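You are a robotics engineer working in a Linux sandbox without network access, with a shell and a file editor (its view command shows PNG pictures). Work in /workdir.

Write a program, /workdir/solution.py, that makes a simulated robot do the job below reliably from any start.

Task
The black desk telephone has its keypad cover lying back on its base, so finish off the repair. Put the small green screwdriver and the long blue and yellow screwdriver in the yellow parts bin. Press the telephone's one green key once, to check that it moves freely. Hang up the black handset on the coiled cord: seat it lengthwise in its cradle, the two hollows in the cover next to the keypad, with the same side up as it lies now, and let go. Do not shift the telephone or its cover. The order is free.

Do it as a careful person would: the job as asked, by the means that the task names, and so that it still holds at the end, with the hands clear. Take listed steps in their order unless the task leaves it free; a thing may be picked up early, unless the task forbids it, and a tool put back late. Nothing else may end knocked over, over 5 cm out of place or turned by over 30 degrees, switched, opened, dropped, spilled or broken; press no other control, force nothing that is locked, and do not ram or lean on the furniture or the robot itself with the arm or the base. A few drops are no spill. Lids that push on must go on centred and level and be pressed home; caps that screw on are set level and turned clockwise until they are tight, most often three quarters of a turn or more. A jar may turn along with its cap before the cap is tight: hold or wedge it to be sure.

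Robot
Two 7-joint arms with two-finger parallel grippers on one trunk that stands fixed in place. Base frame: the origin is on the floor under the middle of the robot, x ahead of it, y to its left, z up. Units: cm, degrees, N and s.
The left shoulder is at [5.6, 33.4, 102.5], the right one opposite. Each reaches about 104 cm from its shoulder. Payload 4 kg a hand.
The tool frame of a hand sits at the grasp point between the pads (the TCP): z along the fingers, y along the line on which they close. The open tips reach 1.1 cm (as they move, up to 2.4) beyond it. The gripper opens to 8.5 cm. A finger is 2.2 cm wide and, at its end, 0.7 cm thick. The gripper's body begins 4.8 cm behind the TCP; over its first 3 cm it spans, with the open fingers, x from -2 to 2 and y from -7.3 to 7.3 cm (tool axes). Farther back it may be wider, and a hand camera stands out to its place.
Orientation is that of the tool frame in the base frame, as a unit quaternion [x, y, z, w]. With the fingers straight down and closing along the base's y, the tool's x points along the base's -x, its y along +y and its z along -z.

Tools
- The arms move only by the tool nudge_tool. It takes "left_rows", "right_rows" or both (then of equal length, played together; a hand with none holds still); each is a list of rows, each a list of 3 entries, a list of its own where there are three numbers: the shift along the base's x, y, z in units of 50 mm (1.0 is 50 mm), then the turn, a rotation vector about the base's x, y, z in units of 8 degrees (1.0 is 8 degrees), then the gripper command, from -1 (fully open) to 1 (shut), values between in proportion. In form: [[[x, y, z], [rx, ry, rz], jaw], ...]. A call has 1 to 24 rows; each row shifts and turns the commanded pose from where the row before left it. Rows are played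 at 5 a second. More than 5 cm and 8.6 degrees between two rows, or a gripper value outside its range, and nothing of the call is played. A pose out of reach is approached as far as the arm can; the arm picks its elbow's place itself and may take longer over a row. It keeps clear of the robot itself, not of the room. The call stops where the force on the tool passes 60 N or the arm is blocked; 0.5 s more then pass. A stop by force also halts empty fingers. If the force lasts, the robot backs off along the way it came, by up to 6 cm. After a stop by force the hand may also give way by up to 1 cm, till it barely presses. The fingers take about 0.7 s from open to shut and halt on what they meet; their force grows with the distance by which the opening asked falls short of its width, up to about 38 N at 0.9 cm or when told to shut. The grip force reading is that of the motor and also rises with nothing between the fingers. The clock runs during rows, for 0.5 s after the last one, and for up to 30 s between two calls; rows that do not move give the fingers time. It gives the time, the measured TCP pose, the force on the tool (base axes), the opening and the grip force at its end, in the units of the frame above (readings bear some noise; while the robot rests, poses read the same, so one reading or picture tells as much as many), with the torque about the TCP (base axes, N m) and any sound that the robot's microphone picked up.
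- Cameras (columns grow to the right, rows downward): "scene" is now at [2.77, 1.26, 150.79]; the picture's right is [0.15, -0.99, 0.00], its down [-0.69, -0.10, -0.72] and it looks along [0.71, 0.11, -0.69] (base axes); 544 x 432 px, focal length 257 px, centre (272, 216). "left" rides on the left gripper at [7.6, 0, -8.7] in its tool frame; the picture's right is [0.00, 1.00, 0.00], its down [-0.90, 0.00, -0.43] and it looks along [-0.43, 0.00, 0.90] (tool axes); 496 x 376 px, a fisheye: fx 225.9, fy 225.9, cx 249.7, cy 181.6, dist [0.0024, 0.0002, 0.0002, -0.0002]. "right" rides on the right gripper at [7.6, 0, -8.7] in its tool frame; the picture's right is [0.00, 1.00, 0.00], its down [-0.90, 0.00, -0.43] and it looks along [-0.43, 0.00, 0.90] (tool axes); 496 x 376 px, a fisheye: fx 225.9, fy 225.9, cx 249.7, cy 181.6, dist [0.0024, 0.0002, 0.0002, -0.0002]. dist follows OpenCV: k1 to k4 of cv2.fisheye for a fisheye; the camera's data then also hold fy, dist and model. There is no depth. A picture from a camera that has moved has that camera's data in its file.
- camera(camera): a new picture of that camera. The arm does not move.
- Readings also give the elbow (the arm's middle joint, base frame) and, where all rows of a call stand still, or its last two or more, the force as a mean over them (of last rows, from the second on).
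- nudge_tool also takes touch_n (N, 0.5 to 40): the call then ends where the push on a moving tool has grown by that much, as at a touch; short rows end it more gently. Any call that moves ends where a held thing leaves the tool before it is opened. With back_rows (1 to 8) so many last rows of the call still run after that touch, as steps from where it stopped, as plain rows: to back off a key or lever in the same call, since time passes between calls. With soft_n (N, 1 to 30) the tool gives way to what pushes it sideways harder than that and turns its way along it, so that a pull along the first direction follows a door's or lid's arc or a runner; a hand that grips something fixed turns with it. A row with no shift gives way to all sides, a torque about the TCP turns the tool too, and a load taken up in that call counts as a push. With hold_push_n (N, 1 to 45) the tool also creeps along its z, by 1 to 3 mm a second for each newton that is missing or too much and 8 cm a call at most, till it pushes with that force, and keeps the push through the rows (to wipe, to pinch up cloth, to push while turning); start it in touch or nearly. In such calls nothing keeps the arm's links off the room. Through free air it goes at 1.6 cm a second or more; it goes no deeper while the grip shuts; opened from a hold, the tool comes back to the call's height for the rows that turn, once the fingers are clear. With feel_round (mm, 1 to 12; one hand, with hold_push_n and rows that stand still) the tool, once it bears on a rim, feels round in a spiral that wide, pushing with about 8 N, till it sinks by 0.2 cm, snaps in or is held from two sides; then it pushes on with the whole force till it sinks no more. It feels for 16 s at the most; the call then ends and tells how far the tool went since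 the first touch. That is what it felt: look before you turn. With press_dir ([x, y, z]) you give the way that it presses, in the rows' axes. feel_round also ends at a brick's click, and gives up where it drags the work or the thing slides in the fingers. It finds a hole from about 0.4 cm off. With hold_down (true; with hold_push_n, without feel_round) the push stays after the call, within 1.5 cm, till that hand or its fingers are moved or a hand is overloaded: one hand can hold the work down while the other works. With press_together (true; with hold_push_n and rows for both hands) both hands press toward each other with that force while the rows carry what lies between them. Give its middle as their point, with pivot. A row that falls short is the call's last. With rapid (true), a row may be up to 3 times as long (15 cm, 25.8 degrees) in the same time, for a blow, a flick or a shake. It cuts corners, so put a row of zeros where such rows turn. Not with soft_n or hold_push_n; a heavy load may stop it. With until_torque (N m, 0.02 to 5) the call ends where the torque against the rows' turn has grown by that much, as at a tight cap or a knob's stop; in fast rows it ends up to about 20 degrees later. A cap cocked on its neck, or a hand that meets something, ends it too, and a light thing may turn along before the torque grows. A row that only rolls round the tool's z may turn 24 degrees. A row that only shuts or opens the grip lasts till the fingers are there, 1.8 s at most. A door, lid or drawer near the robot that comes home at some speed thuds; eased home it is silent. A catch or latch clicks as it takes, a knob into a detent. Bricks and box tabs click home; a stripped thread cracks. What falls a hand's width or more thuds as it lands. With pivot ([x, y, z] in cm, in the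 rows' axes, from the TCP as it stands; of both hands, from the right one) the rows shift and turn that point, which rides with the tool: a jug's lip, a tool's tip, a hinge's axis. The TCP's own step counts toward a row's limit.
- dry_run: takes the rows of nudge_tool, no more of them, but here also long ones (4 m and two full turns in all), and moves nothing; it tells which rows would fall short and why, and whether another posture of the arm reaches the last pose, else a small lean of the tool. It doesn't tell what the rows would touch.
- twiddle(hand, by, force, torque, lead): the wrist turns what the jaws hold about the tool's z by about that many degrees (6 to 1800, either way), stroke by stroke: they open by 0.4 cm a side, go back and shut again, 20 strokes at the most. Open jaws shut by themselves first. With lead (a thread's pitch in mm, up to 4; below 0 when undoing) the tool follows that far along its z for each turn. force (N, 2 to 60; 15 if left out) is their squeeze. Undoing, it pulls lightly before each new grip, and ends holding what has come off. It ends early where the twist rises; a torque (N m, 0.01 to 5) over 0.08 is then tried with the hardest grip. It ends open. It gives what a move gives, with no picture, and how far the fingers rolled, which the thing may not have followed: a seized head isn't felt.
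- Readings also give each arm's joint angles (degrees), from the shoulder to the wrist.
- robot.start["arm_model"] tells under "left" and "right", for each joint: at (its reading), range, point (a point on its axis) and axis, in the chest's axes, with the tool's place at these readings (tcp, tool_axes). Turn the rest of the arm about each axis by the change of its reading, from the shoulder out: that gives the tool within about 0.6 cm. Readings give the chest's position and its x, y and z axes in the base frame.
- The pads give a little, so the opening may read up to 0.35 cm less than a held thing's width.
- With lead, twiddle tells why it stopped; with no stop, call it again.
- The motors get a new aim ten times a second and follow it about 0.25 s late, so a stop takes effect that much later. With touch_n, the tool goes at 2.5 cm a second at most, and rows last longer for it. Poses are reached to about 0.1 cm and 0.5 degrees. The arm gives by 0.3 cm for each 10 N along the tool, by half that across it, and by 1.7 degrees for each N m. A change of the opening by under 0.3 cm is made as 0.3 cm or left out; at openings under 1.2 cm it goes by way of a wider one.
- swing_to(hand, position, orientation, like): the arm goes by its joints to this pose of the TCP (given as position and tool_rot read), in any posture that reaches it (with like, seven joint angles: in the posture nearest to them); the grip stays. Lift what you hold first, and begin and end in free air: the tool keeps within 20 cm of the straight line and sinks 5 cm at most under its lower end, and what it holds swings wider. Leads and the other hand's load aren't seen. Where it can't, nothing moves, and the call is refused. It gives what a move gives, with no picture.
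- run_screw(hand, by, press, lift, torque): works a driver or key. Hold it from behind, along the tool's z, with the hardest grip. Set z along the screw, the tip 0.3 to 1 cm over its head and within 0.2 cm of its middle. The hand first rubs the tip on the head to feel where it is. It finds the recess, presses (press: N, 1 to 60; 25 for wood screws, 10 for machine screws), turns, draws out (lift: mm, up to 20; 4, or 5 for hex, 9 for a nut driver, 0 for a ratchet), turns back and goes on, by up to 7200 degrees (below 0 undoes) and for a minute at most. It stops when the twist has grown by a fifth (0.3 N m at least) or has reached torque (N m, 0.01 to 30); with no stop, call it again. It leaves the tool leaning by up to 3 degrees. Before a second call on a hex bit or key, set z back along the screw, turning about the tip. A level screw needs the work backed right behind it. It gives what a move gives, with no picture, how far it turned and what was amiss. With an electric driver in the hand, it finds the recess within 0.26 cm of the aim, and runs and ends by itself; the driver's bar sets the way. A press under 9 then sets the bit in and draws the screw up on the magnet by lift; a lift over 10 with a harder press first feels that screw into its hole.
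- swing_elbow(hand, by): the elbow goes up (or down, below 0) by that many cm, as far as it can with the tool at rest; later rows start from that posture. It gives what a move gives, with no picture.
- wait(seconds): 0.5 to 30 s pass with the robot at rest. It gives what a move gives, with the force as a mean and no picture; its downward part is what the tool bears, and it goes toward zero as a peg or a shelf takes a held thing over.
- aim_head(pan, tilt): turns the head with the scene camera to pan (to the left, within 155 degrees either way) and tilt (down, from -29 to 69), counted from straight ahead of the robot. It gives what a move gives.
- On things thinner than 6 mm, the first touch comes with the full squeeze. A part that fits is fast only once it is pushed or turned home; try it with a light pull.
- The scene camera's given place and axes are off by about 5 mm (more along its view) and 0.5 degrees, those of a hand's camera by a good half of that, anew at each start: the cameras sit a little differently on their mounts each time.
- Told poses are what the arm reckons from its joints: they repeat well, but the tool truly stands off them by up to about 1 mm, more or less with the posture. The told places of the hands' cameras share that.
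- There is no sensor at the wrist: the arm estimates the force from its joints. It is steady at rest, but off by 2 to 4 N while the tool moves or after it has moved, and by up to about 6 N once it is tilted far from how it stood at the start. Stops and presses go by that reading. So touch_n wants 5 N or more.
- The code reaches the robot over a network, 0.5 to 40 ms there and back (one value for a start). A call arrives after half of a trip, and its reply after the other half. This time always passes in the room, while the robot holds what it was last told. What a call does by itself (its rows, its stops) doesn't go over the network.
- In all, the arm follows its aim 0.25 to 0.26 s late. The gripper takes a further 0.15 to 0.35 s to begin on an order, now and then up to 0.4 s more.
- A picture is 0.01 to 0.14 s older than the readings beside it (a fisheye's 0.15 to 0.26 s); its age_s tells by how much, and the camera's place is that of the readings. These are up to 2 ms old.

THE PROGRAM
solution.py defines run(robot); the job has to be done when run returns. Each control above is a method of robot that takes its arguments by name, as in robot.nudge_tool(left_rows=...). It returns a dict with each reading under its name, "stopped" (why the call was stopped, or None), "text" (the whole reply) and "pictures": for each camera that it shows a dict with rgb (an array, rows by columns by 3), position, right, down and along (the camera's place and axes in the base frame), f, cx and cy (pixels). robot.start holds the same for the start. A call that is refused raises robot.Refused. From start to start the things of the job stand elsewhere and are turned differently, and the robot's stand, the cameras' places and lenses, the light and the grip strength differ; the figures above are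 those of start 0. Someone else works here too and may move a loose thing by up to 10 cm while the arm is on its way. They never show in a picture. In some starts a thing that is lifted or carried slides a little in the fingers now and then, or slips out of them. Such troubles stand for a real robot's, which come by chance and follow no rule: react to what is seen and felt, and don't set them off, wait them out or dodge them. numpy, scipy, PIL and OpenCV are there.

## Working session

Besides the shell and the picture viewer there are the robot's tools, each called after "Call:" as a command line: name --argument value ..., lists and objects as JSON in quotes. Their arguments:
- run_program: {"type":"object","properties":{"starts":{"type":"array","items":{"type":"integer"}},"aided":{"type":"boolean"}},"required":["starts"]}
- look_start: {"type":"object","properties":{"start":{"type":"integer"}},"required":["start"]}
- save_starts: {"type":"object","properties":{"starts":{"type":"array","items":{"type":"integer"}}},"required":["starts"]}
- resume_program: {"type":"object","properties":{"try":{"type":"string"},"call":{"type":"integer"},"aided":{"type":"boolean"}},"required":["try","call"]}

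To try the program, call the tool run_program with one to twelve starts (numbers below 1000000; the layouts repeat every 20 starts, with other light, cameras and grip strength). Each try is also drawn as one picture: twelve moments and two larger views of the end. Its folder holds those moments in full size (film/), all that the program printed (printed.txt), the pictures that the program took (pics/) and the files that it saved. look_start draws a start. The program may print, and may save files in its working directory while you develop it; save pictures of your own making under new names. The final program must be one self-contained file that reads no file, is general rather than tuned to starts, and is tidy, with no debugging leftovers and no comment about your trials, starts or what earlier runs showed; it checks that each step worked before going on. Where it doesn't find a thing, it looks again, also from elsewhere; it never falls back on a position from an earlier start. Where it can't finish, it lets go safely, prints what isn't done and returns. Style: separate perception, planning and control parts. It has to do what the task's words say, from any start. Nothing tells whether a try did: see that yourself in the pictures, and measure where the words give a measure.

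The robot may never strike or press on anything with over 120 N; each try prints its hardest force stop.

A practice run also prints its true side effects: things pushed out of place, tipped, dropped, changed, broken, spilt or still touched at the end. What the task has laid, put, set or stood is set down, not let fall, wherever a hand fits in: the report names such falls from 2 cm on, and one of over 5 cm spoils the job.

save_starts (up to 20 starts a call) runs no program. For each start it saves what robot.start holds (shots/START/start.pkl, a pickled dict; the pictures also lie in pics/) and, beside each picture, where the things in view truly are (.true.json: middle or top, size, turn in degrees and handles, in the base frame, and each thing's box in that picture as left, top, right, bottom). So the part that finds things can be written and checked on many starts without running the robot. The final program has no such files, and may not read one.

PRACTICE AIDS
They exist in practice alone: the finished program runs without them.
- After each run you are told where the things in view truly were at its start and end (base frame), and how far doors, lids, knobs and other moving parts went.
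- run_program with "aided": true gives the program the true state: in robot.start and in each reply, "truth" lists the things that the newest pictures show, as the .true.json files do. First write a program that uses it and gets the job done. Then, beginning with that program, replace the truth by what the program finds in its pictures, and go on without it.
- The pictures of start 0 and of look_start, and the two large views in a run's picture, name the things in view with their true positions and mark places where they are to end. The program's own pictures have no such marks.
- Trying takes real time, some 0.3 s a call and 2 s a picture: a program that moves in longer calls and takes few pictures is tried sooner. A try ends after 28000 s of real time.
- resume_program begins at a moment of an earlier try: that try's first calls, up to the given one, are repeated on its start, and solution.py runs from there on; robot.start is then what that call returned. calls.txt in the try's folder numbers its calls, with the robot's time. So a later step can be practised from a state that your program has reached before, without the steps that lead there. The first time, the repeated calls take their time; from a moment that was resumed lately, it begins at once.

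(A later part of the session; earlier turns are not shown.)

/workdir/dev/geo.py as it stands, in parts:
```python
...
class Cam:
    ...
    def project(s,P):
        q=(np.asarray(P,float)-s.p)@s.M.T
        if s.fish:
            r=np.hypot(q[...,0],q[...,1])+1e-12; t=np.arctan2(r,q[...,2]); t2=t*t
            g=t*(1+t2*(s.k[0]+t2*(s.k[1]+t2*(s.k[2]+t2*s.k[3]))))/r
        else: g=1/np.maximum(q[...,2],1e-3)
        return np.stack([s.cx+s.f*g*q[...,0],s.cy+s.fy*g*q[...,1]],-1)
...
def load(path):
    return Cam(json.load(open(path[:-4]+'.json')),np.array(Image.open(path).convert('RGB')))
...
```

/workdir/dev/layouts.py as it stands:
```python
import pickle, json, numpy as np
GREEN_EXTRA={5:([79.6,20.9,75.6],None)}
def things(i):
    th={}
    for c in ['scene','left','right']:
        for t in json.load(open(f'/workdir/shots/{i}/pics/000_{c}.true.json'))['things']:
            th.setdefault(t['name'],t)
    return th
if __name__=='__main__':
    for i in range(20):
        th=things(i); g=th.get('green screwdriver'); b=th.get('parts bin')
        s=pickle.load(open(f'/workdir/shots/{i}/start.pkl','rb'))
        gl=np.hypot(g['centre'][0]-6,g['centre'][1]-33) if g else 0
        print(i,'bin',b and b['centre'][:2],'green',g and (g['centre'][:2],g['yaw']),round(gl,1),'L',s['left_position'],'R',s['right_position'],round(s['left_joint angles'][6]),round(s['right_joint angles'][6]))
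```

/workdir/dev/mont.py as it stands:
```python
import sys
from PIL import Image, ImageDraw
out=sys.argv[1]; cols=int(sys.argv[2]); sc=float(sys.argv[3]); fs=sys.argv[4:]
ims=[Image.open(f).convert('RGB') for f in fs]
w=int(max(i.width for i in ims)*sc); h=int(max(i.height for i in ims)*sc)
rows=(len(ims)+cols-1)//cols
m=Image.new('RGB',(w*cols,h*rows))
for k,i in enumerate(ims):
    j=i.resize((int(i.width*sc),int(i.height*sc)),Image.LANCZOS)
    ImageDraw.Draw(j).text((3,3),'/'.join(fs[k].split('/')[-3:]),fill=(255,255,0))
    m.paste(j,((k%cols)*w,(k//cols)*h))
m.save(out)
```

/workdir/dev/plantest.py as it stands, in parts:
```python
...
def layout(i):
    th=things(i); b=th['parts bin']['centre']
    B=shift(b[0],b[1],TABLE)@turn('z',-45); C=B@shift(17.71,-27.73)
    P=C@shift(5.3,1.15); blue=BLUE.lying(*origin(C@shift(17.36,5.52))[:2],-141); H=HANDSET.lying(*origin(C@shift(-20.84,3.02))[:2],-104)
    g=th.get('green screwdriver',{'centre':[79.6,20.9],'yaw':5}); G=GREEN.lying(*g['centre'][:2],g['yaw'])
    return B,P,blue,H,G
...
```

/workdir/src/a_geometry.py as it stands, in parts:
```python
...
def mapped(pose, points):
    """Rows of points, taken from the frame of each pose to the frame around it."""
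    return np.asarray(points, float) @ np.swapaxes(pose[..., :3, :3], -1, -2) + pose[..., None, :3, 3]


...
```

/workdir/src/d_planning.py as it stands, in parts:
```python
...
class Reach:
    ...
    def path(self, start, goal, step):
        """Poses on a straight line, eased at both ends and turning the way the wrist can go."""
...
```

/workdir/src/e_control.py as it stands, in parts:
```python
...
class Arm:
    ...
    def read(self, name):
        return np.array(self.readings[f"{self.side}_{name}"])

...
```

Call:
run_program --starts '[2]' --aided true

```text
start 2: the program ran to its end; ended at 267 s after 168 calls; force stops 0; side effects: none; picture: runs/009_start2/film.png
truly, at the start (base frame, cm): green screwdriver middle [69.9, 17.6, 75.6], turned 135.0 degrees; parts bin middle [56.9, 25.8, 81.2], turned -45.0 degrees; blue screwdriver middle [66.0, -14.7, 75.9], turned -141.0 degrees; telephone handset middle [37.2, 10.5, 77.0], turned 166.0 degrees; handset cradle top [49.8, -6.3, 77.7], turned -45.0 degrees; star key middle [49.2, -13.5, 78.2], slid to -0.0 (shut 0.0, open 0.2); zero key middle [50.8, -15.1, 78.2], slid to -0.0 (shut 0.0, open 0.2); coiled cord middle [42.7, 14.0, 75.5]; hash key middle [52.4, -16.7, 78.2], slid to -0.0 (shut 0.0, open 0.2); telephone cover middle [54.4, -9.3, 78.0], turned -45.0 degrees; hook switch middle [54.7, -1.4, 78.6], slid to -0.0 (shut 0.0, open 0.6); telephone base middle [56.1, -7.8, 76.7], turned -46.0 degrees; smartphone middle [66.7, -25.1, 79.5], turned -40.0 degrees; strip of black tape middle [30.6, -2.0, 75.0], turned -45.0 degrees
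truly, at the end (base frame, cm): green screwdriver middle [52.7, 22.5, 76.0], turned -75.0 degrees; parts bin middle [56.9, 25.8, 81.3], turned -45.0 degrees; blue screwdriver middle [55.8, 24.1, 78.5], turned 8.0 degrees; speaker key middle [54.2, -18.4, 78.2], slid to -0.0 (shut 0.0, open 0.2); telephone handset middle [49.7, -6.5, 79.7], turned -45.0 degrees; handset cradle top [49.8, -6.3, 77.7], turned -45.0 degrees
truly, parts that move: star key slides from 0 (shut) to 2 (open) mm: -0 at the start, -0 to -0 on the way, -0 at the end; zero key slides from 0 (shut) to 2 (open) mm: -0 at the start, -0 to -0 on the way, -0 at the end; hash key slides from 0 (shut) to 2 (open) mm: -0 at the start, -0 to -0 on the way, -0 at the end; hook switch slides from 0 (shut) to 6 (open) mm: -0 at the start, -0 to -0 on the way, -0 at the end; multimeter dial turns from 0 (shut) to 90 (open) degrees: -0 at the start, -0 to -0 on the way, -0 at the end; speaker key slides from 0 (shut) to 2 (open) mm: -0 at the start, -0 to -0 on the way, -0 at the end; redial key slides from 0 (shut) to 2 (open) mm: -0 at the start, -0 to -0 on the way, -0 at the end; pause key slides from 0 (shut) to 2 (open) mm: -0 at the start, -0 to -0 on the way, -0 at the end
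lephone cover [54.4, -9.2, 78.0] -45.0 0
      truth line cord [77.0, -0.2, 75.2] None None
      truth telephone handset [37.1, 10.6, 84.0] 165.0 0
      truth coiled cord [42.6, 14.0, 77.7] None None
      truth hook switch [54.7, -1.4, 78.6] None None
      truth telephone cover [54.4, -9.2, 78.0] -45.0 0
      truth line cord [77.0, -0.2, 75.2] None None
[222.9] carried: r [49.62, -6.49, 86.75] F [-1.6, -1.5, -3.8] w 4.44 q [14, 42, -33, 87, 30, 60, -12] None []
      truth telephone handset [49.6, -6.5, 84.7] -45.0 5
      truth telephone cover [54.4, -9.2, 78.0] -45.0 0
      truth telephone handset [49.6, -6.5, 84.7] -45.0 5
      truth telephone cover [54.4, -9.2, 78.0] -45.0 0
[226.2] seat 1.5 z=83.11 T [-0.03 -0.54  0.06]: r [49.55, -6.5, 83.14] F [-2.9, 1.7, -2.9] w 4.44 q [15, 45, -31, 89, 31, 55, -13] None []
[227.3] seat 1.0 z=82.61 T [ 0.21 -0.21  0.01]: r [49.56, -6.49, 82.73] F [-1.3, -0.4, -2.5] w 4.44 q [16, 45, -31, 90, 32, 55, -14] None []
[228.4] seat 0.7 z=82.31 T [ 0.18 -0.18 -0.02]: r [49.59, -6.49, 82.38] F [-0.9, 0.1, -2.9] w 4.44 q [16, 46, -31, 90, 32, 54, -14] None []
[229.5] seat 0.5 z=82.11 T [ 0.23 -0.2   0.  ]: r [49.57, -6.47, 82.19] F [-1.1, 0.0, -3.1] w 4.44 q [16, 46, -30, 90, 32, 54, -14] None []
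[230.7] seat 0.3 z=81.91 T [ 0.36 -0.21  0.03]: r [49.61, -6.46, 82.02] F [-0.9, -0.5, -2.9] w 4.44 q [16, 46, -30, 90, 32, 54, -14] None []
[231.8] seat 0.1 z=81.71 T [ 0.32 -0.1   0.03]: r [49.62, -6.45, 81.75] F [-0.7, -1.0, -3.8] w 4.44 q [16, 46, -30, 90, 32, 54, -14] None ['heard: click']
[232.9] seat -0.1 z=81.51 T [ 0.26 -0.06  0.02]: r [49.64, -6.44, 81.73] F [-0.1, -0.4, -0.1] w 4.44 q [16, 46, -30, 90, 32, 53, -14] None []
[234.1] seat -0.3 z=81.31 T [ 0.17 -0.08  0.03]: r [49.61, -6.45, 81.72] F [-0.1, 0.2, 3.4] w 4.44 q [16, 46, -30, 90, 32, 53, -14] None []
[235.2] seat -0.5 z=81.11 T [ 0.18 -0.09  0.03]: r [49.62, -6.45, 81.72] F [-2.6, -1.9, 7.9] w 4.44 q [16, 46, -30, 90, 32, 53, -14] None []
      truth telephone handset [49.7, -6.5, 79.7] -45.0 5
      truth telephone cover [54.4, -9.2, 78.0] -45.0 0
      truth telephone handset [49.7, -6.5, 79.7] -45.0 5
      truth telephone cover [54.4, -9.2, 78.0] -45.0 0
      truth telephone handset [49.7, -6.5, 79.7] -45.0 5
      truth telephone cover [54.4, -9.2, 78.0] -45.0 0
      truth telephone handset [49.7, -6.5, 79.7] -45.0 5
      truth telephone handset [49.7, -6.5, 79.7] -45.0 5
      truth coiled cord [39.9, -7.9, 75.8] None None
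real 343.6190779209137
```

```bash
cd /workdir; cut -c1-230 runs/009_start2/printed.txt
```

```text
[12.4] home: l [25.93, 26.01, 118.0] F [1.3, 1.1, 0.1] w 8.52 q [18, -14, 0, 93, 0, 100, -19] None []
[24.9] home: r [25.96, -26.02, 118.01] F [0.3, 0.1, 0.3] w 8.52 q [19, -14, 0, 93, 0, 100, -19] None []
      truth green screwdriver [69.9, 17.6, 75.6] 135.0 3
      truth parts bin [56.9, 25.8, 81.2] -45.0 0
      truth blue screwdriver [66.0, -14.7, 75.9] -141.0 3
      truth telephone handset [37.2, 10.5, 77.0] 166.0 0
      truth handset cradle [49.8, -6.3, 77.7] -45.0 None
corner [-1.1        -0.75        2.42167808] [[ 1.30151668e+00  2.12503682e+00  9.38228568e-01]
 [-1.47372056e-01  2.12503682e+00  5.50000000e-01]
 [ 1.44888874e+00 -1.36263135e-16  3.88228568e-01]
 [ 0.00000000e+00  0.00000000e+00  0.00000000e+00]]
[30.2] over key: r [54.31, -18.13, 96.02] F [-2.2, -0.8, -2.0] w 8.52 q [18, 17, -2, 109, 11, 29, 18] None []
      truth speaker key [54.2, -18.4, 78.2] None None
[33.4] shut: r [54.33, -18.08, 96.03] F [-0.3, -1.2, -2.2] w 0.0 q [19, 17, -2, 109, 11, 30, 18] None []
[35.1] 1 above [ 54.26007067 -18.15665772  82.18573328]: r [54.27, -18.13, 82.11] F [-1.7, -1.6, -1.8] w 0.0 q [25, 33, 7, 119, 16, 4, 10] None []
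[37.3] key -0.2 z=81.39: r [54.27, -18.08, 81.33] F [-2.1, -0.9, -1.9] w 0.0 q [26, 34, 8, 119, 16, 3, 10] None []
[38.5] key 0 z=81.19: r [54.29, -18.07, 81.14] F [-1.8, -0.3, -0.7] w 0.0 q [26, 34, 8, 119, 16, 2, 10] None []
[39.6] key 0.15 z=81.04: r [54.32, -18.07, 81.06] F [-1.4, -0.3, 0.2] w 0.0 q [26, 34, 8, 119, 16, 2, 10] None []
[40.7] key 0.3 z=80.89: r [54.33, -18.06, 80.92] F [-0.9, -0.4, 1.0] w 0.0 q [26, 34, 8, 119, 16, 2, 10] None ['heard: click']
[41.8] key 0.45 z=80.74: r [54.32, -18.06, 80.89] F [-1.0, -0.4, 1.4] w 0.0 q [26, 34, 8, 120, 16, 2, 10] None []
[43.0] key 0.6 z=80.59: r [54.31, -18.06, 80.87] F [-2.1, -0.8, 5.0] w 0.0 q [26, 35, 8, 120, 16, 2, 10] None []
[44.1] key 0.75 z=80.44: r [54.33, -18.05, 80.86] F [-3.0, -2.0, 7.1] w 0.0 q [26, 35, 8, 120, 16, 2, 10] None []
[46.6] off [ 53.70541492 -18.71131347  91.15148556]: r [53.7, -18.69, 91.13] F [-1.5, -0.5, -2.3] w 0.0 q [19, 21, -1, 115, 14, 20, 14] None []
      truth speaker key [54.2, -18.4, 78.2] None None
real 59.965941429138184
      truth green screwdriver [69.9, 17.6, 75.6] 135.0 3
      truth parts bin [56.9, 25.8, 81.2] -45.0 0
      truth blue screwdriver [66.0, -14.7, 75.9] -141.0 3
      truth case screw [55.3, 10.0, 75.2] 89.0 81
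      truth case screw [51.1, 9.4, 75.2] -151.0 81
      truth case screw [41.0, 6.9, 75.2] -169.0 81
      truth case screw [40.2, 3.5, 75.2] 46.0 81
green screwdriver ('left', np.float64(-3.2), np.int64(180), np.int64(18)) 2.95 0.34824492555340636
[66.8] over: l [71.65, 15.84, 92.91] F [0.2, 0.5, -0.8] w 8.52 q [9, 46, -2, 62, -10, 58, 39] None []
      truth green screwdriver [69.9, 17.6, 75.6] 135.0 3
      truth parts bin [56.9, 25.8, 81.2] -45.0 0
[69.0] hover: l [71.72, 15.78, 85.91] F [1.4, 1.1, 1.4] w 8.52 q [9, 49, -3, 68, -11, 48, 41] None []
      truth green screwdriver [69.9, 17.6, 75.6] 135.0 3
      truth parts bin [56.9, 25.8, 81.2] -45.0 0
[72.2] narrow: l [71.7, 15.74, 85.96] F [0.6, 1.9, 0.7] w 2.92 q [9, 49, -3, 68, -11, 48, 41] None []
[76.9] down [71.68426915 15.81573085 77.86653056]: l [71.67, 15.76, 77.84] F [2.8, 0.7, -0.8] w 2.92 q [8, 56, -3, 72, -13, 38, 44] None []
      truth green screwdriver [69.9, 17.6, 75.6] 135.0 3
      truth parts bin [56.9, 25.8, 81.2] -45.0 0
[80.7] shut: l [71.69, 15.77, 77.88] F [2.7, 0.7, -0.8] w 1.51 q [8, 56, -3, 72, -12, 38, 44] None []
      truth green screwdriver [69.8, 17.6, 75.6] 135.0 3
      truth parts bin [56.9, 25.8, 81.2] -45.0 0
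[83.4] lifted: l [71.73, 15.8, 85.94] F [2.0, -1.0, -0.6] w 1.51 q [9, 49, -2, 68, -11, 48, 42] None []
      truth green screwdriver [69.9, 17.7, 83.7] 135.0 3
      truth parts bin [56.9, 25.8, 81.2] -45.0 0
[86.0] raised: l [71.7, 15.81, 93.02] F [1.4, 1.8, -0.3] w 1.51 q [9, 45, -2, 63, -10, 57, 40] None []
[94.1] carried: l [51.15, 24.14, 93.03] F [0.7, -2.0, -0.6] w 1.51 q [46, 42, 48, 81, -14, 79, -102] None []
      truth green screwdriver [51.6, 21.6, 90.8] -77.0 6
      truth parts bin [56.9, 25.8, 81.2] -45.0 0
      truth green screwdriver [51.6, 21.6, 90.8] -77.0 6
      truth parts bin [56.9, 25.8, 81.2] -45.0 0
[102.0] entry: l [51.1, 24.07, 86.27] F [-0.3, 0.8, -1.2] w 1.51 q [32, 42, 22, 86, -1, 67, -116] None []
[103.3] entry2: l [51.99, 24.98, 85.79] F [2.3, -1.5, 0.8] w 1.51 q [31, 43, 22, 85, -1, 67, -115] None []
      truth green screwdriver [52.4, 22.4, 83.6] -77.0 6
      truth parts bin [56.9, 25.8, 81.2] -45.0 0
[108.9] in [52.00584743 24.96610663 78.25854504] thing [52.3951137  22.46583455 76.03      ]: l [52.0, 24.98, 78.3] F [-0.6, -2.2, 0.6] w 1.51 q [31, 50, 21, 88, -3, 57, -116] None []
      truth green screwdriver [52.4, 22.4, 76.1] -77.0 6
      truth parts bin [56.9, 25.8, 81.2] -45.0 0
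      truth green screwdriver [52.4, 22.4, 76.1] -77.0 6
      truth parts bin [56.9, 25.8, 81.2] -45.0 0
[112.5] open: l [52.02, 24.97, 78.33] F [-0.7, -2.2, 0.7] w 3.13 q [31, 50, 21, 88, -3, 57, -116] None []
      truth green screwdriver [52.4, 22.4, 76.0] -77.0 3
      truth parts bin [56.9, 25.8, 81.3] -45.0 0
[115.5] out: l [51.95, 24.95, 86.35] F [0.3, -1.9, -1.5] w 3.13 q [32, 42, 23, 85, -1, 67, -115] None []
      truth green screwdriver [52.4, 22.4, 76.0] -77.0 3
      truth parts bin [56.9, 25.8, 81.3] -45.0 0
real 143.04779314994812
blue screwdriver ('right', np.float64(-5.7), np.int64(0), np.int64(0)) 3.5 1.074180710606684
[134.2] over: r [70.52, -11.21, 92.99] F [-1.6, -0.7, -1.6] w 8.52 q [17, 60, 1, 30, -5, 90, -158] None []
      truth parts bin [56.9, 25.8, 81.3] -45.0 0
      truth blue screwdriver [66.0, -14.7, 75.9] -141.0 3
[136.4] hover: r [70.42, -11.26, 85.82] F [-1.8, -0.1, -0.1] w 8.52 q [17, 63, 2, 35, -5, 83, -157] None []
      truth parts bin [56.9, 25.8, 81.3] -45.0 0
      truth blue screwdriver [66.0, -14.7, 75.9] -141.0 3
[139.2] narrow: r [70.4, -11.24, 85.76] F [-0.9, 0.5, -1.6] w 3.52 q [17, 63, 2, 35, -5, 83, -157] None []
[143.9] down [ 70.49262302 -11.20295058  77.76540259]: r [70.47, -11.17, 77.67] F [-2.2, 1.8, -1.1] w 3.52 q [18, 68, 2, 41, -6, 73, -156] None []
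      truth parts bin [56.9, 25.8, 81.3] -45.0 0
      truth blue screwdriver [66.0, -14.7, 75.9] -141.0 3
[147.4] shut: r [70.47, -11.16, 77.71] F [-1.6, 2.6, -3.4] w 2.69 q [18, 68, 2, 41, -6, 73, -156] None []
      truth parts bin [56.9, 25.8, 81.3] -45.0 0
      truth blue screwdriver [66.0, -14.6, 75.9] -141.0 3
[150.2] lifted: r [70.47, -11.22, 85.79] F [-1.4, -0.3, -4.8] w 2.69 q [18, 63, 3, 35, -6, 83, -156] None []
      truth parts bin [56.9, 25.8, 81.3] -45.0 0
      truth blue screwdriver [65.9, -14.7, 83.9] -141.0 3
[152.8] raised: r [70.46, -11.19, 93.01] F [-2.2, 1.5, -3.8] w 2.69 q [18, 59, 3, 31, -7, 89, -157] None []
[160.4] carried: r [51.21, 22.66, 92.91] F [-0.8, -0.3, -1.8] w 2.69 q [39, 62, -26, 31, 11, 81, -34] None []
      truth parts bin [56.9, 25.8, 81.3] -45.0 0
      truth blue screwdriver [56.5, 24.8, 91.2] 19.0 19
      truth parts bin [56.9, 25.8, 81.3] -45.0 0
      truth blue screwdriver [56.5, 24.8, 91.2] 19.0 19
[168.1] entry: r [51.26, 22.69, 86.38] F [-2.4, -0.1, -4.0] w 2.69 q [38, 64, -25, 39, 10, 72, -33] None []
[169.4] entry2: r [52.1, 23.53, 85.74] F [-0.8, 1.0, -2.7] w 2.69 q [39, 66, -24, 34, 10, 74, -32] None []
      truth parts bin [56.9, 25.8, 81.3] -45.0 0
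      truth blue screwdriver [57.4, 25.7, 84.1] 19.0 19
[175.1] in [52.1388545  23.52897019 78.35558471] thing [57.39119008 25.76691802 76.53973682]: r [52.14, 23.56, 79.5] F [-1.0, 1.4, -1.5] w 2.69 q [38, 69, -24, 39, 10, 66, -31] stopped in row 20 (right hand): the force on the tool
      truth parts bin [56.9, 25.8, 81.3] -45.0 0
      truth blue screwdriver [57.3, 25.7, 77.8] 19.0 19
      truth parts bin [56.9, 25.8, 81.3] -45.0 0
      truth blue screwdriver [57.3, 25.7, 77.8] 19.0 19
[178.8] open: r [52.09, 23.53, 79.5] F [-1.5, 1.4, -1.2] w 4.35 q [39, 70, -24, 38, 10, 67, -31] None []
      truth parts bin [56.9, 25.8, 81.3] -45.0 0
      truth blue screwdriver [55.9, 24.1, 78.5] 8.0 13
[181.6] out: r [52.08, 23.49, 86.38] F [-0.1, 0.0, -1.0] w 4.35 q [40, 67, -23, 32, 9, 76, -32] None []
      truth parts bin [56.9, 25.8, 81.3] -45.0 0
      truth blue screwdriver [55.9, 24.1, 78.5] 8.0 13
real 222.06530928611755
      truth green screwdriver [52.7, 22.5, 76.0] -75.0 3
      truth parts bin [56.9, 25.8, 81.3] -45.0 0
      truth blue screwdriver [55.9, 24.1, 78.5] 8.0 13
      truth telephone handset [37.2, 10.5, 77.0] 166.0 0
      truth handset cradle [49.8, -6.3, 77.7] -45.0 None
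('right', np.float64(0.0), np.int64(0), np.int64(-6)) 6.9
[198.1] over: r [37.23, 10.41, 95.93] F [-2.3, 0.1, -1.5] w 8.52 q [52, 32, 2, 80, -8, 65, -151] None []
      truth telephone handset [37.2, 10.5, 77.0] 166.0 0
      truth coiled cord [42.7, 14.0, 75.5] None None
      truth hook switch [54.7, -1.4, 78.6] None None
      truth telephone handset [37.2, 10.5, 77.0] 166.0 0
      truth coiled cord [42.7, 14.0, 75.5] None None
      truth hook switch [54.7, -1.4, 78.6] None None
      truth telephone cover [54.4, -9.2, 78.0] -45.0 0
      truth line cord [77.0, -0.2, 75.2] None None
[207.8] down: r [37.23, 10.33, 78.96] F [-0.5, 1.9, -2.0] w 6.92 q [51, 45, 1, 92, -10, 40, -147] None []
      truth telephone handset [37.2, 10.5, 77.0] 166.0 0
      truth coiled cord [42.7, 14.0, 75.5] None None
      truth telephone cover [54.4, -9.2, 78.0] -45.0 0
[211.1] shut: r [37.24, 10.34, 79.02] F [-2.3, 0.7, -1.7] w 4.44 q [51, 45, 1, 92, -10, 40, -147] None []
      truth telephone handset [37.1, 10.6, 77.0] 166.0 0
      truth coiled cord [42.7, 14.0, 75.5] None None
      truth telephone cover [54.4, -9.2, 78.0] -45.0 0
[213.7] lifted: r [37.21, 10.35, 86.02] F [-0.8, -0.5, -3.6] w 4.44 q [51, 38, 1, 88, -9, 50, -150] None []
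      truth telephone handset [37.1, 10.6, 83.9] 165.0 0
      truth coiled cord [42.6, 14.0, 77.7] None None
      truth hook switch [54.7, -1.4, 78.6] None None
      truth telephone cover [54.4, -9.2, 78.0] -45.0 0
      truth line cord [77.0, -0.2, 75.2] None None
      truth telephone handset [37.1, 10.6, 84.0] 165.0 0
      truth coiled cord [42.6, 14.0, 77.7] None None
      truth hook switch [54.7, -1.4, 78.6] None None
      truth telephone cover [54.4, -9.2, 78.0] -45.0 0
      truth line cord [77.0, -0.2, 75.2] None None
[222.9] carried: r [49.62, -6.49, 86.75] F [-1.6, -1.5, -3.8] w 4.44 q [14, 42, -33, 87, 30, 60, -12] None []
      truth telephone handset [49.6, -6.5, 84.7] -45.0 5
      truth telephone cover [54.4, -9.2, 78.0] -45.0 0
      truth telephone handset [49.6, -6.5, 84.7] -45.0 5
      truth telephone cover [54.4, -9.2, 78.0] -45.0 0
[226.2] seat 1.5 z=83.11 T [-0.03 -0.54  0.06]: r [49.55, -6.5, 83.14] F [-2.9, 1.7, -2.9] w 4.44 q [15, 45, -31, 89, 31, 55, -13] None []
[227.3] seat 1.0 z=82.61 T [ 0.21 -0.21  0.01]: r [49.56, -6.49, 82.73] F [-1.3, -0.4, -2.5] w 4.44 q [16, 45, -31, 90, 32, 55, -14] None []
[228.4] seat 0.7 z=82.31 T [ 0.18 -0.18 -0.02]: r [49.59, -6.49, 82.38] F [-0.9, 0.1, -2.9] w 4.44 q [16, 46, -31, 90, 32, 54, -14] None []
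[229.5] seat 0.5 z=82.11 T [ 0.23 -0.2   0.  ]: r [49.57, -6.47, 82.19] F [-1.1, 0.0, -3.1] w 4.44 q [16, 46, -30, 90, 32, 54, -14] None []
[230.7] seat 0.3 z=81.91 T [ 0.36 -0.21  0.03]: r [49.61, -6.46, 82.02] F [-0.9, -0.5, -2.9] w 4.44 q [16, 46, -30, 90, 32, 54, -14] None []
[231.8] seat 0.1 z=81.71 T [ 0.32 -0.1   0.03]: r [49.62, -6.45, 81.75] F [-0.7, -1.0, -3.8] w 4.44 q [16, 46, -30, 90, 32, 54, -14] None ['heard: click']
[232.9] seat -0.1 z=81.51 T [ 0.26 -0.06  0.02]: r [49.64, -6.44, 81.73] F [-0.1, -0.4, -0.1] w 4.44 q [16, 46, -30, 90, 32, 53, -14] None []
[234.1] seat -0.3 z=81.31 T [ 0.17 -0.08  0.03]: r [49.61, -6.45, 81.72] F [-0.1, 0.2, 3.4] w 4.44 q [16, 46, -30, 90, 32, 53, -14] None []
[235.2] seat -0.5 z=81.11 T [ 0.18 -0.09  0.03]: r [49.62, -6.45, 81.72] F [-2.6, -1.9, 7.9] w 4.44 q [16, 46, -30, 90, 32, 53, -14] None []
      truth telephone handset [49.7, -6.5, 79.7] -45.0 5
      truth telephone cover [54.4, -9.2, 78.0] -45.0 0
      truth telephone handset [49.7, -6.5, 79.7] -45.0 5
      truth telephone cover [54.4, -9.2, 78.0] -45.0 0
      truth telephone handset [49.7, -6.5, 79.7] -45.0 5
      truth telephone cover [54.4, -9.2, 78.0] -45.0 0
      truth telephone handset [49.7, -6.5, 79.7] -45.0 5
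      truth telephone handset [49.7, -6.5, 79.7] -45.0 5
      truth coiled cord [39.9, -7.9, 75.8] None None
real 343.6190779209137
```

```bash
cd /workdir && ls runs/009_start2/pics/*.png | xargs -n1 basename | tr '\n' ' '; python dev/mont.py view/a.png 4 0.95 $(ls runs/009_start2/pics/*.png | sed -n '20,31p')
```

```text
000_left.png 000_right.png 000_scene.png 008_scene.png 012_right.png 016_right.png 027_right.png 032_right.png 037_left.png 043_left.png 046_left.png 052_left.png 056_left.png 060_left.png 068_left.png 070_scene.png 075_left.png 079_left.png 081_scene.png 084_left.png 090_left.png 096_right.png 099_right.png 104_right.png 108_right.png 111_right.png 119_right.png 121_scene.png 125_right.png 129_right.png 131_scene.png 134_right.png 139_right.png 143_scene.png 146_right.png 150_right.png 154_right.png 158_right.png 161_right.png 163_scene.png 167_right.png 169_scene.png 180_right.png 184_right.png 188_right.png 191_scene.png 194_left.png 
```

View /workdir/view/a.png

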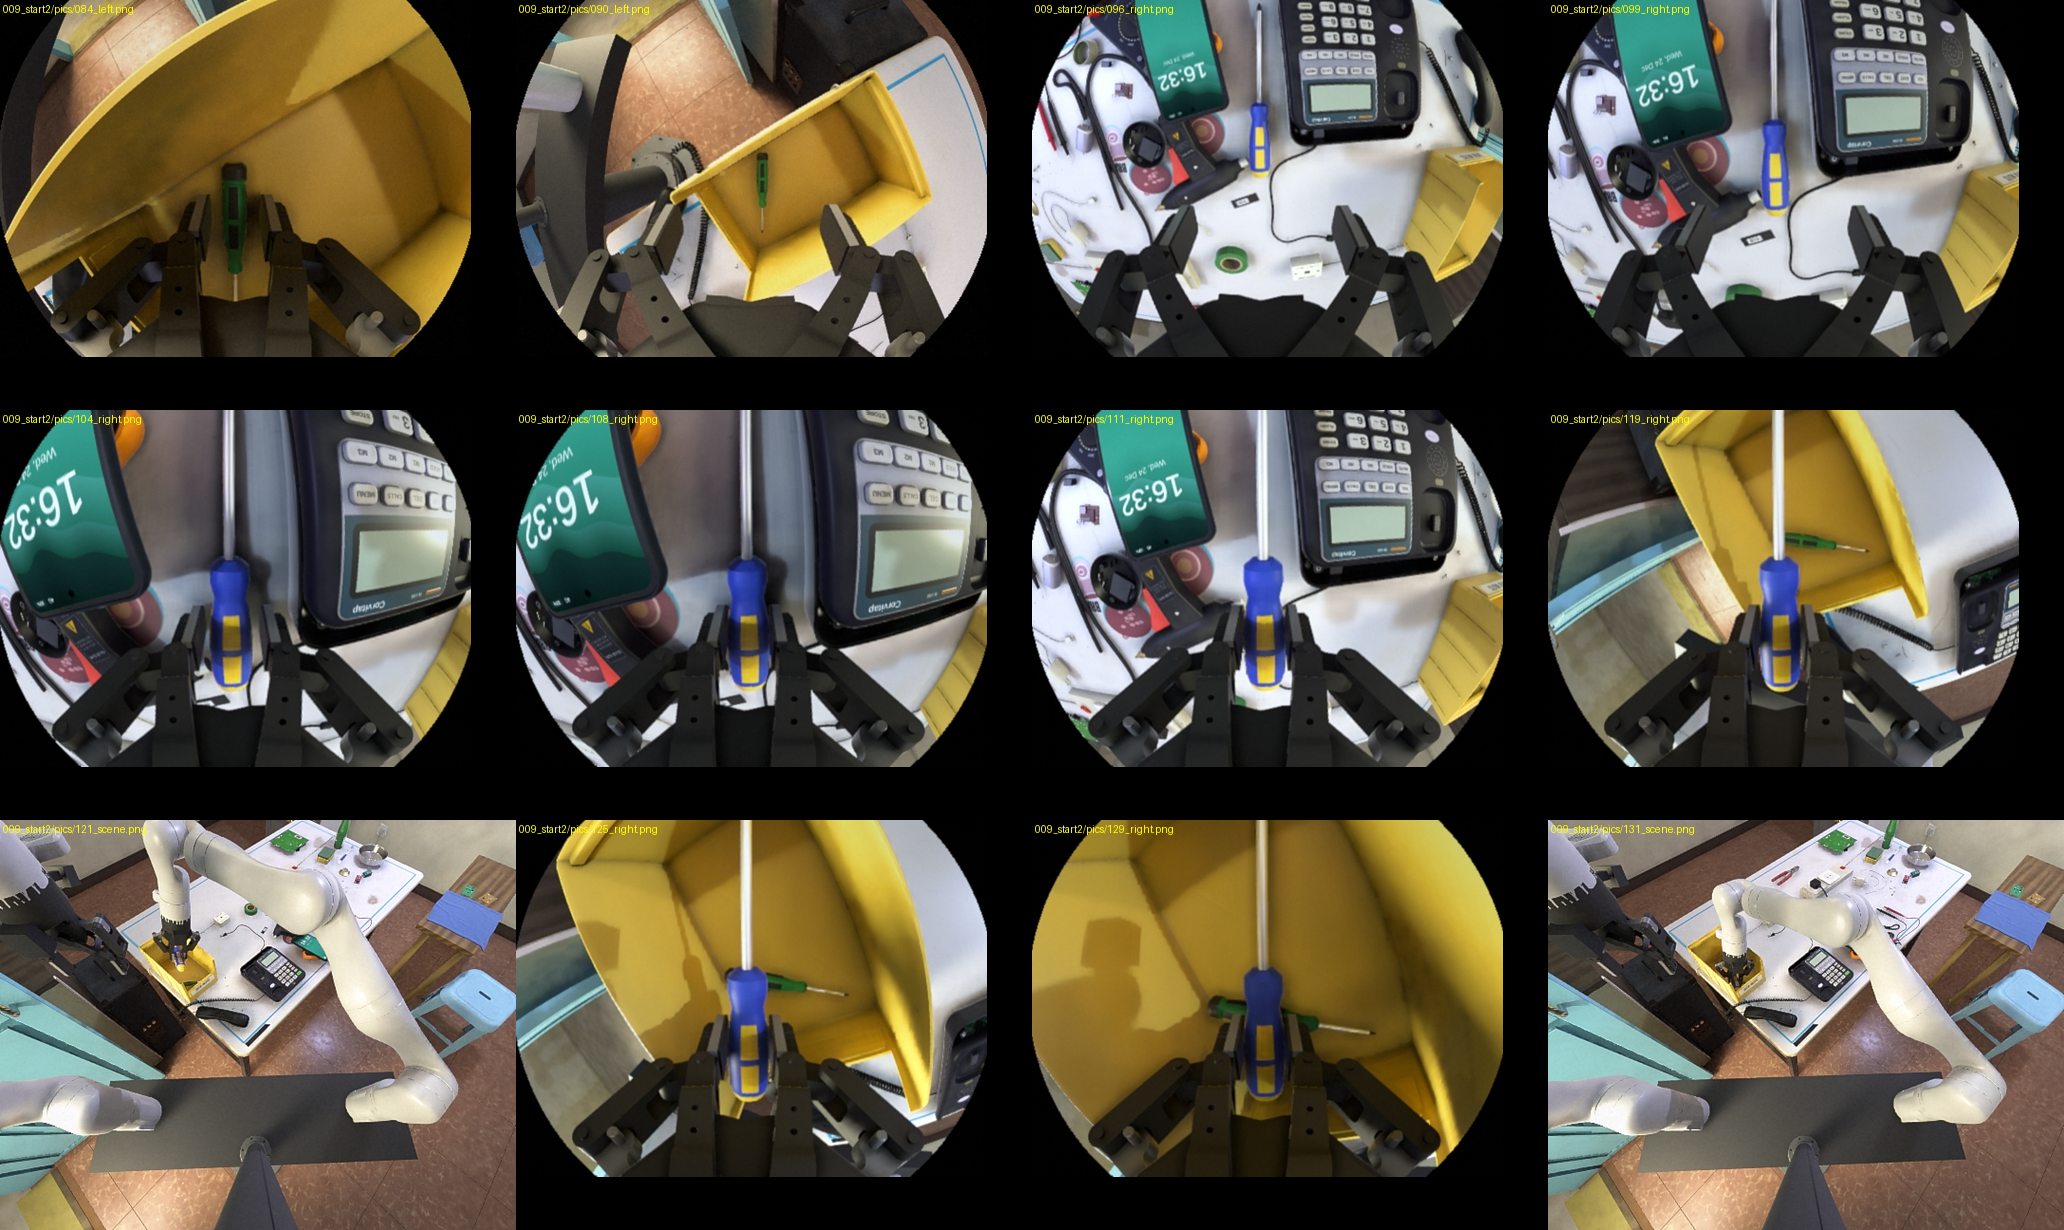

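```bash
cd /workdir && python dev/mont.py view/a.png 4 0.95 $(ls runs/009_start2/pics/*.png | sed -n '33,33p;35,39p;41,41p;43,47p')
```

```text
(no output)
```

View /workdir/view/a.png

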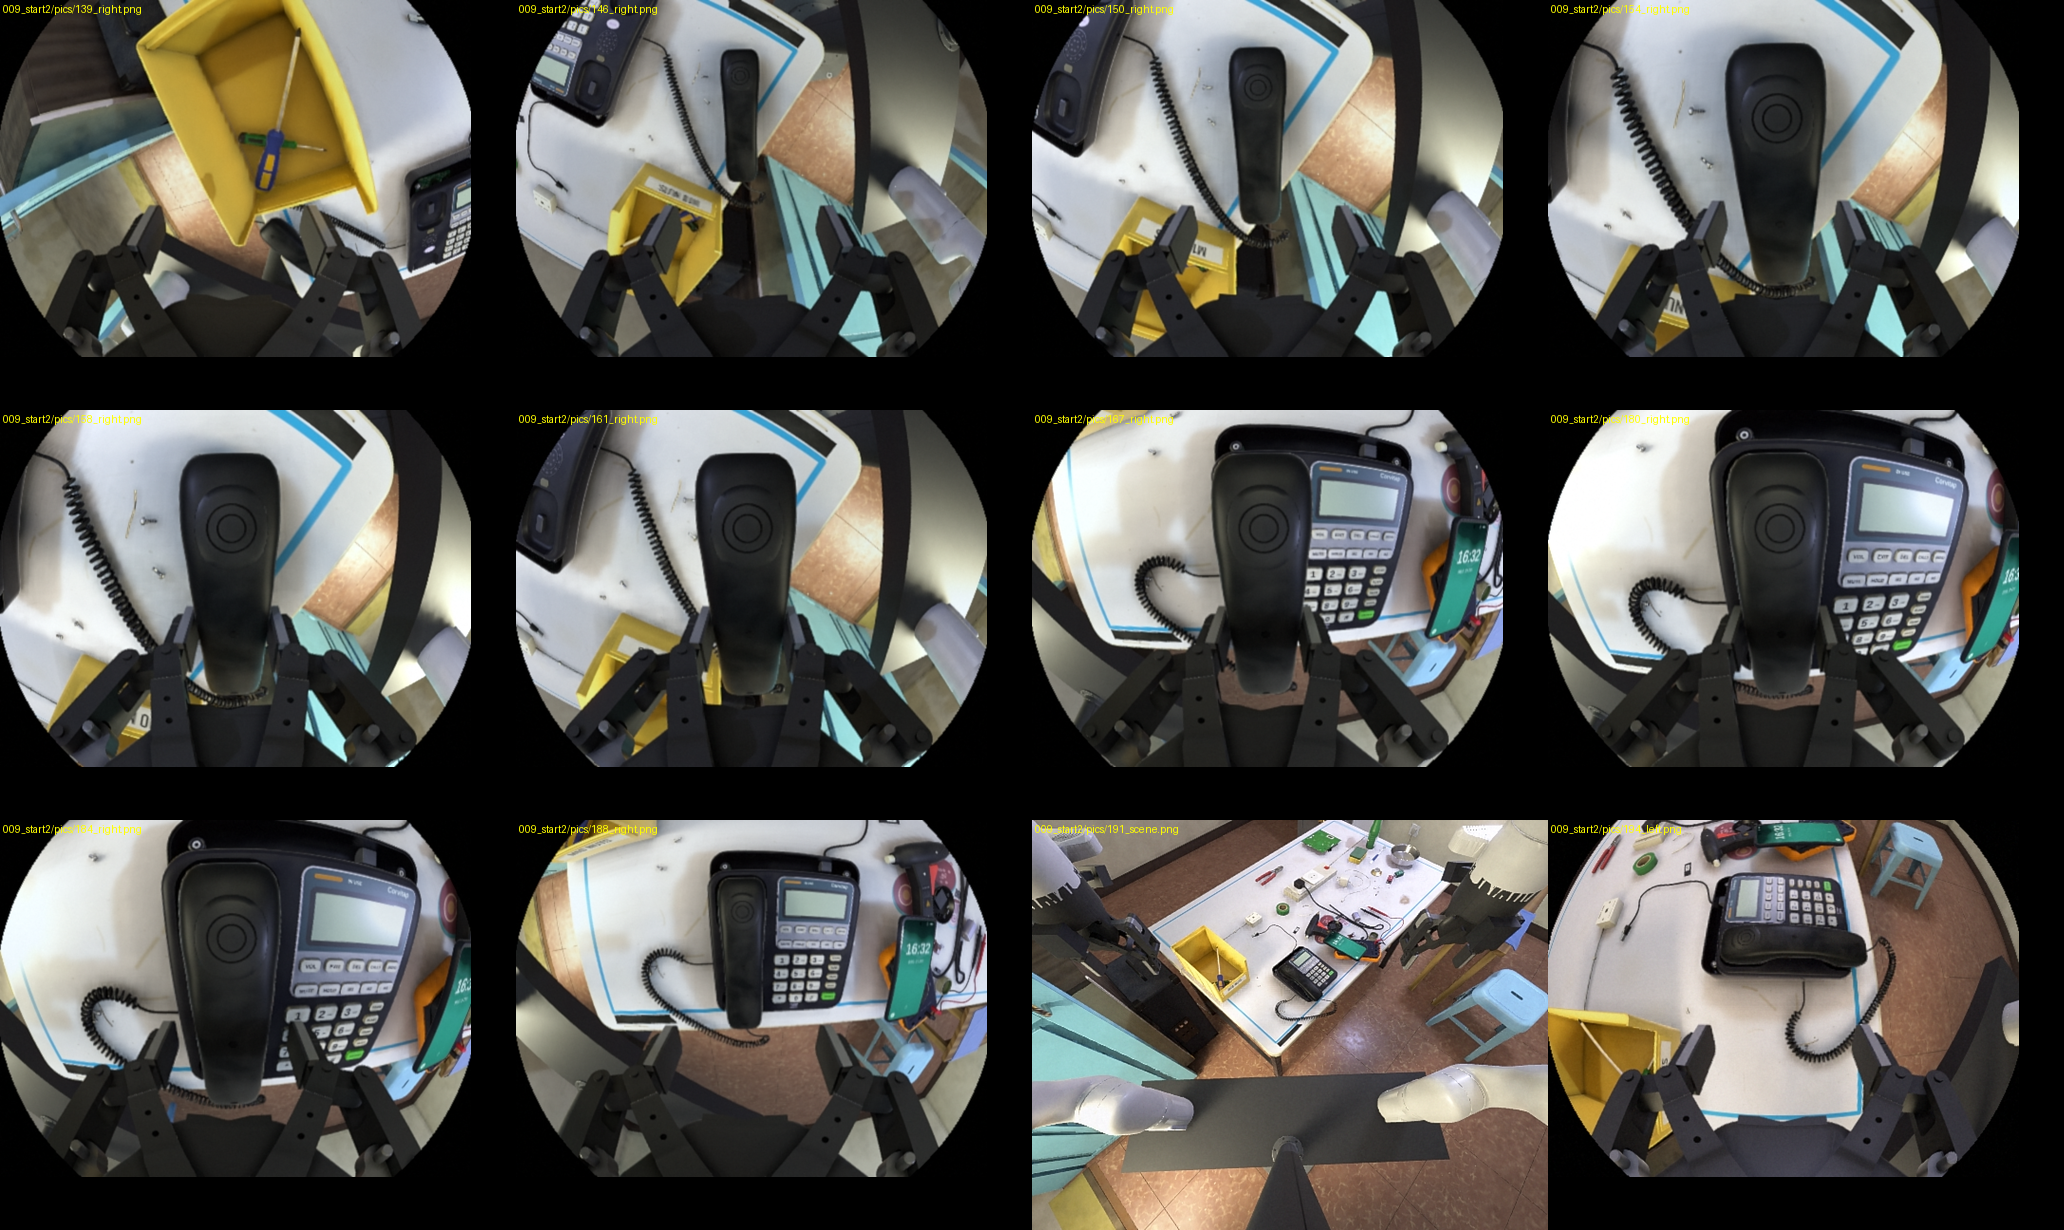

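```bash
cd /workdir && cat runs/009_start2/pics/146_right.json | head -c 700; echo; cat > dev/colstat.py <<'EOF'
import sys; sys.path.insert(0,'dev')
from geo import *
src=open('dev/plantest.py').read().split("if __name__")[0]; exec(src)
np.set_printoptions(precision=0,suppress=True,linewidth=200)
def col(c,P):
    uv=c.project(P); ok=(uv[:,0]>2)&(uv[:,0]<c.rgb.shape[1]-3)&(uv[:,1]>2)&(uv[:,1]<c.rgb.shape[0]-3)
    if not ok.any(): return np.zeros(3)
    uv=uv[ok].round().astype(int); return np.median(c.rgb[uv[:,1],uv[:,0]],0)
for i in range(20):
    B,P,blue,H,G=layout(i)
    for cam in ('scene','left','right'):
        c=load(f'shots/{i}/pics/000_{cam}.png')
        g=np.mgrid[-17:-11:1,-3:9:1].reshape(2,-1).T
        w=col(c,mapped(P,np.c_[g,0*g[:,0]])); h=col(c,mapped(H,[(x,0,1) for x in range(-5,6)]))
        im=c.rgb.astype(float); 
        def ext(Pts,f):
            uv=c.project(Pts).round().astype(int); px=[im[v+dv,u+du] for u,v in uv for du in(-1,0,1) for dv in(-1,0,1) if 2<u<im.shape[1]-3 and 2<v<im.shape[0]-3]
            if not px: return np.zeros(3)
            px=np.array(px); return np.median(px[np.argsort(-f(px))[:5]],0)
        bl=ext(mapped(blue,[(x,0,0.3) for x in(-5,-4,-3,-2)]),lambda p:p[:,2]-p[:,0]); gr=ext(mapped(G,[(x,0,0.3) for x in(-3,-1,0,1)]),lambda p:p[:,1]-p[:,0])
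        y=col(c,mapped(B,[(x,y,1) for x in(-3,0,3) for y in (-3,0,3)]))
        if cam!='scene' or i<4: print(i,cam[0],'white',w,'hand',h,'blue',bl,'green',gr,'bin',y)
EOF
python dev/colstat.py
```

```text
{"position": [35.69, 2.05, 103.77], "right": [-0.9685, 0.2392, 0.0692], "down": [0.2394, 0.8185, 0.5222], "along": [0.0683, 0.5224, -0.85], "f": 225.9, "cx": 249.7, "cy": 181.6, "fy": 225.9, "dist": [0.0024, 0.0002, 0.0002, -0.0002], "model": "fisheye", "age_s": 0.21}
0 s white [176. 184. 187.] hand [39. 42. 39.] blue [ 40.  49. 106.] green [44. 81. 52.] bin [148. 122.  46.]
0 l white [184. 182. 190.] hand [40. 41. 42.] blue [61. 65. 97.] green [52. 92. 55.] bin [171. 135.  61.]
0 r white [190. 188. 178.] hand [40. 40. 33.] blue [ 56.  68. 147.] green [46. 47. 50.] bin [168. 132.  41.]
1 s white [144. 150. 164.] hand [31. 33. 34.] blue [ 52.  65. 146.] green [168. 170. 168.] bin [120.  98.  42.]
1 l white [132. 139. 158.] hand [27. 30. 34.] blue [59. 63. 66.] green [136. 121.  41.] bin [116.  95.  50.]
1 r white [166. 170. 186.] hand [32. 35. 36.] blue [ 51.  66. 156.] green [39. 71. 49.] bin [145. 112.  39.]
2 s white [199. 196. 192.] hand [43. 42. 39.] blue [ 69.  82. 170.] green [48. 91. 55.] bin [186. 142.  53.]
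2 l white [185. 178. 178.] hand [35. 33. 32.] blue [ 59.  68. 138.] green [ 58. 117.  66.] bin [180. 138.  60.]
2 r white [197. 202. 203.] hand [33. 35. 34.] blue [ 67.  85. 183.] green [ 94. 126. 108.] bin [174. 138.  42.]
3 s white [192. 194. 199.] hand [41. 42. 42.] blue [ 42.  49. 115.] green [25. 48. 33.] bin [156. 121.  49.]
3 l white [209. 206. 211.] hand [42. 42. 41.] blue [53. 53. 49.] green [46. 80. 52.] bin [171. 133.  52.]
3 r white [180. 178. 176.] hand [31. 31. 29.] blue [ 40.  51. 121.] green [74. 74. 72.] bin [137.  99.  21.]
4 l white [166. 161. 166.] hand [40. 39. 39.] blue [49. 49. 45.] green [ 59. 127.  73.] bin [161. 120.  46.]
4 r white [250. 226. 216.] hand [55. 49. 46.] blue [ 80.  90. 198.] green [ 97. 169.  95.] bin [236. 160.  37.]
5 l white [254. 255. 255.] hand [ 87.  89. 104.] blue [134. 143. 187.] green [51. 58. 57.] bin [149. 149.  63.]
5 r white [246. 245. 248.] hand [55. 55. 53.] blue [ 90. 111. 228.] green [118. 123. 128.] bin [222. 177.  61.]
6 l white [172. 171. 189.] hand [36. 36. 39.] blue [44. 46. 45.] green [44. 85. 59.] bin [164. 125.  59.]
6 r white [218. 214. 220.] hand [41. 42. 42.] blue [ 56.  69. 161.] green [ 67. 119.  78.] bin [202. 150.  51.]
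7 l white [200. 215. 237.] hand [42. 48. 52.] blue [48. 53. 55.] green [ 64. 136.  95.] bin [168. 147.  70.]
7 r white [208. 210. 222.] hand [40. 42. 42.] blue [ 71.  89. 199.] green [55. 56. 62.] bin [177. 139.  48.]
8 l white [122. 129. 136.] hand [18. 21. 22.] blue [ 30.  42. 101.] green [29. 69. 41.] bin [119.  93.  33.]
8 r white [154. 154. 159.] hand [26. 28. 29.] blue [ 42.  58. 146.] green [ 98. 100.  95.] bin [134.  97.  18.]
9 l white [190. 188. 189.] hand [36. 35. 34.] blue [45. 45. 40.] green [41. 82. 59.] bin [157. 117.  42.]
9 r white [194. 197. 198.] hand [35. 36. 34.] blue [ 41.  56. 135.] green [26. 33. 31.] bin [134. 100.  19.]
10 l white [150. 148. 150.] hand [32. 31. 30.] blue [39. 42. 37.] green [39. 80. 42.] bin [158. 119.  35.]
10 r white [200. 196. 192.] hand [38. 39. 38.] blue [ 55.  68. 146.] green [69. 73. 70.] bin [190. 143.  34.]
11 l white [186. 187. 188.] hand [36. 35. 34.] blue [ 69.  77. 124.] green [ 54. 104.  63.] bin [165. 127.  46.]
11 r white [172. 172. 169.] hand [30. 32. 30.] blue [ 47.  59. 128.] green [ 49. 107.  60.] bin [142. 108.  30.]
12 l white [148. 146. 162.] hand [33. 34. 34.] blue [38. 40. 40.] green [112. 128. 116.] bin [146. 119.  60.]
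12 r white [149. 157. 172.] hand [23. 26. 29.] blue [ 43.  58. 142.] green [35. 76. 48.] bin [127. 102.  38.]
13 l white [192. 195. 208.] hand [41. 42. 48.] blue [ 79.  84. 140.] green [ 73. 137. 100.] bin [199. 170.  93.]
13 r white [204. 223. 239.] hand [39. 44. 46.] blue [ 73.  99. 220.] green [ 63. 153. 108.] bin [191. 167.  70.]
14 l white [213. 204. 206.] hand [42. 41. 43.] blue [ 88.  96. 174.] green [107. 143. 101.] bin [241. 192.  93.]
14 r white [203. 196. 196.] hand [35. 33. 32.] blue [ 57.  68. 140.] green [ 61. 109.  67.] bin [199. 156.  51.]
15 l white [134. 136. 136.] hand [26. 28. 25.] blue [32. 34. 30.] green [50. 71. 34.] bin [115.  88.  33.]
15 r white [154. 160. 164.] hand [29. 32. 32.] blue [ 44.  56. 127.] green [57. 61. 59.] bin [131. 100.  27.]
16 l white [138. 137. 141.] hand [23. 23. 24.] blue [36. 37. 65.] green [35. 51. 34.] bin [144. 107.  39.]
16 r white [161. 170. 178.] hand [31. 34. 37.] blue [ 41.  55. 129.] green [25. 28. 32.] bin [160. 123.  26.]
17 l white [193. 176. 177.] hand [39. 36. 34.] blue [ 62.  66. 127.] green [ 47. 104.  55.] bin [192. 134.  51.]
17 r white [221. 218. 216.] hand [39. 40. 37.] blue [ 57.  71. 158.] green [ 64. 126.  76.] bin [188. 140.  37.]
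18 l white [164. 170. 182.] hand [30. 31. 35.] blue [ 57.  68. 147.] green [ 50. 108.  69.] bin [156. 125.  57.]
18 r white [181. 172. 176.] hand [31. 29. 30.] blue [ 58.  67. 153.] green [60. 83. 65.] bin [158. 115.  34.]
19 l white [157. 162. 174.] hand [35. 37. 39.] blue [113. 122. 125.] green [ 52. 117.  74.] bin [144. 110.  36.]
19 r white [156. 156. 162.] hand [35. 37. 38.] blue [ 40.  49. 121.] green [28. 72. 37.] bin [138.  99.  18.]
```

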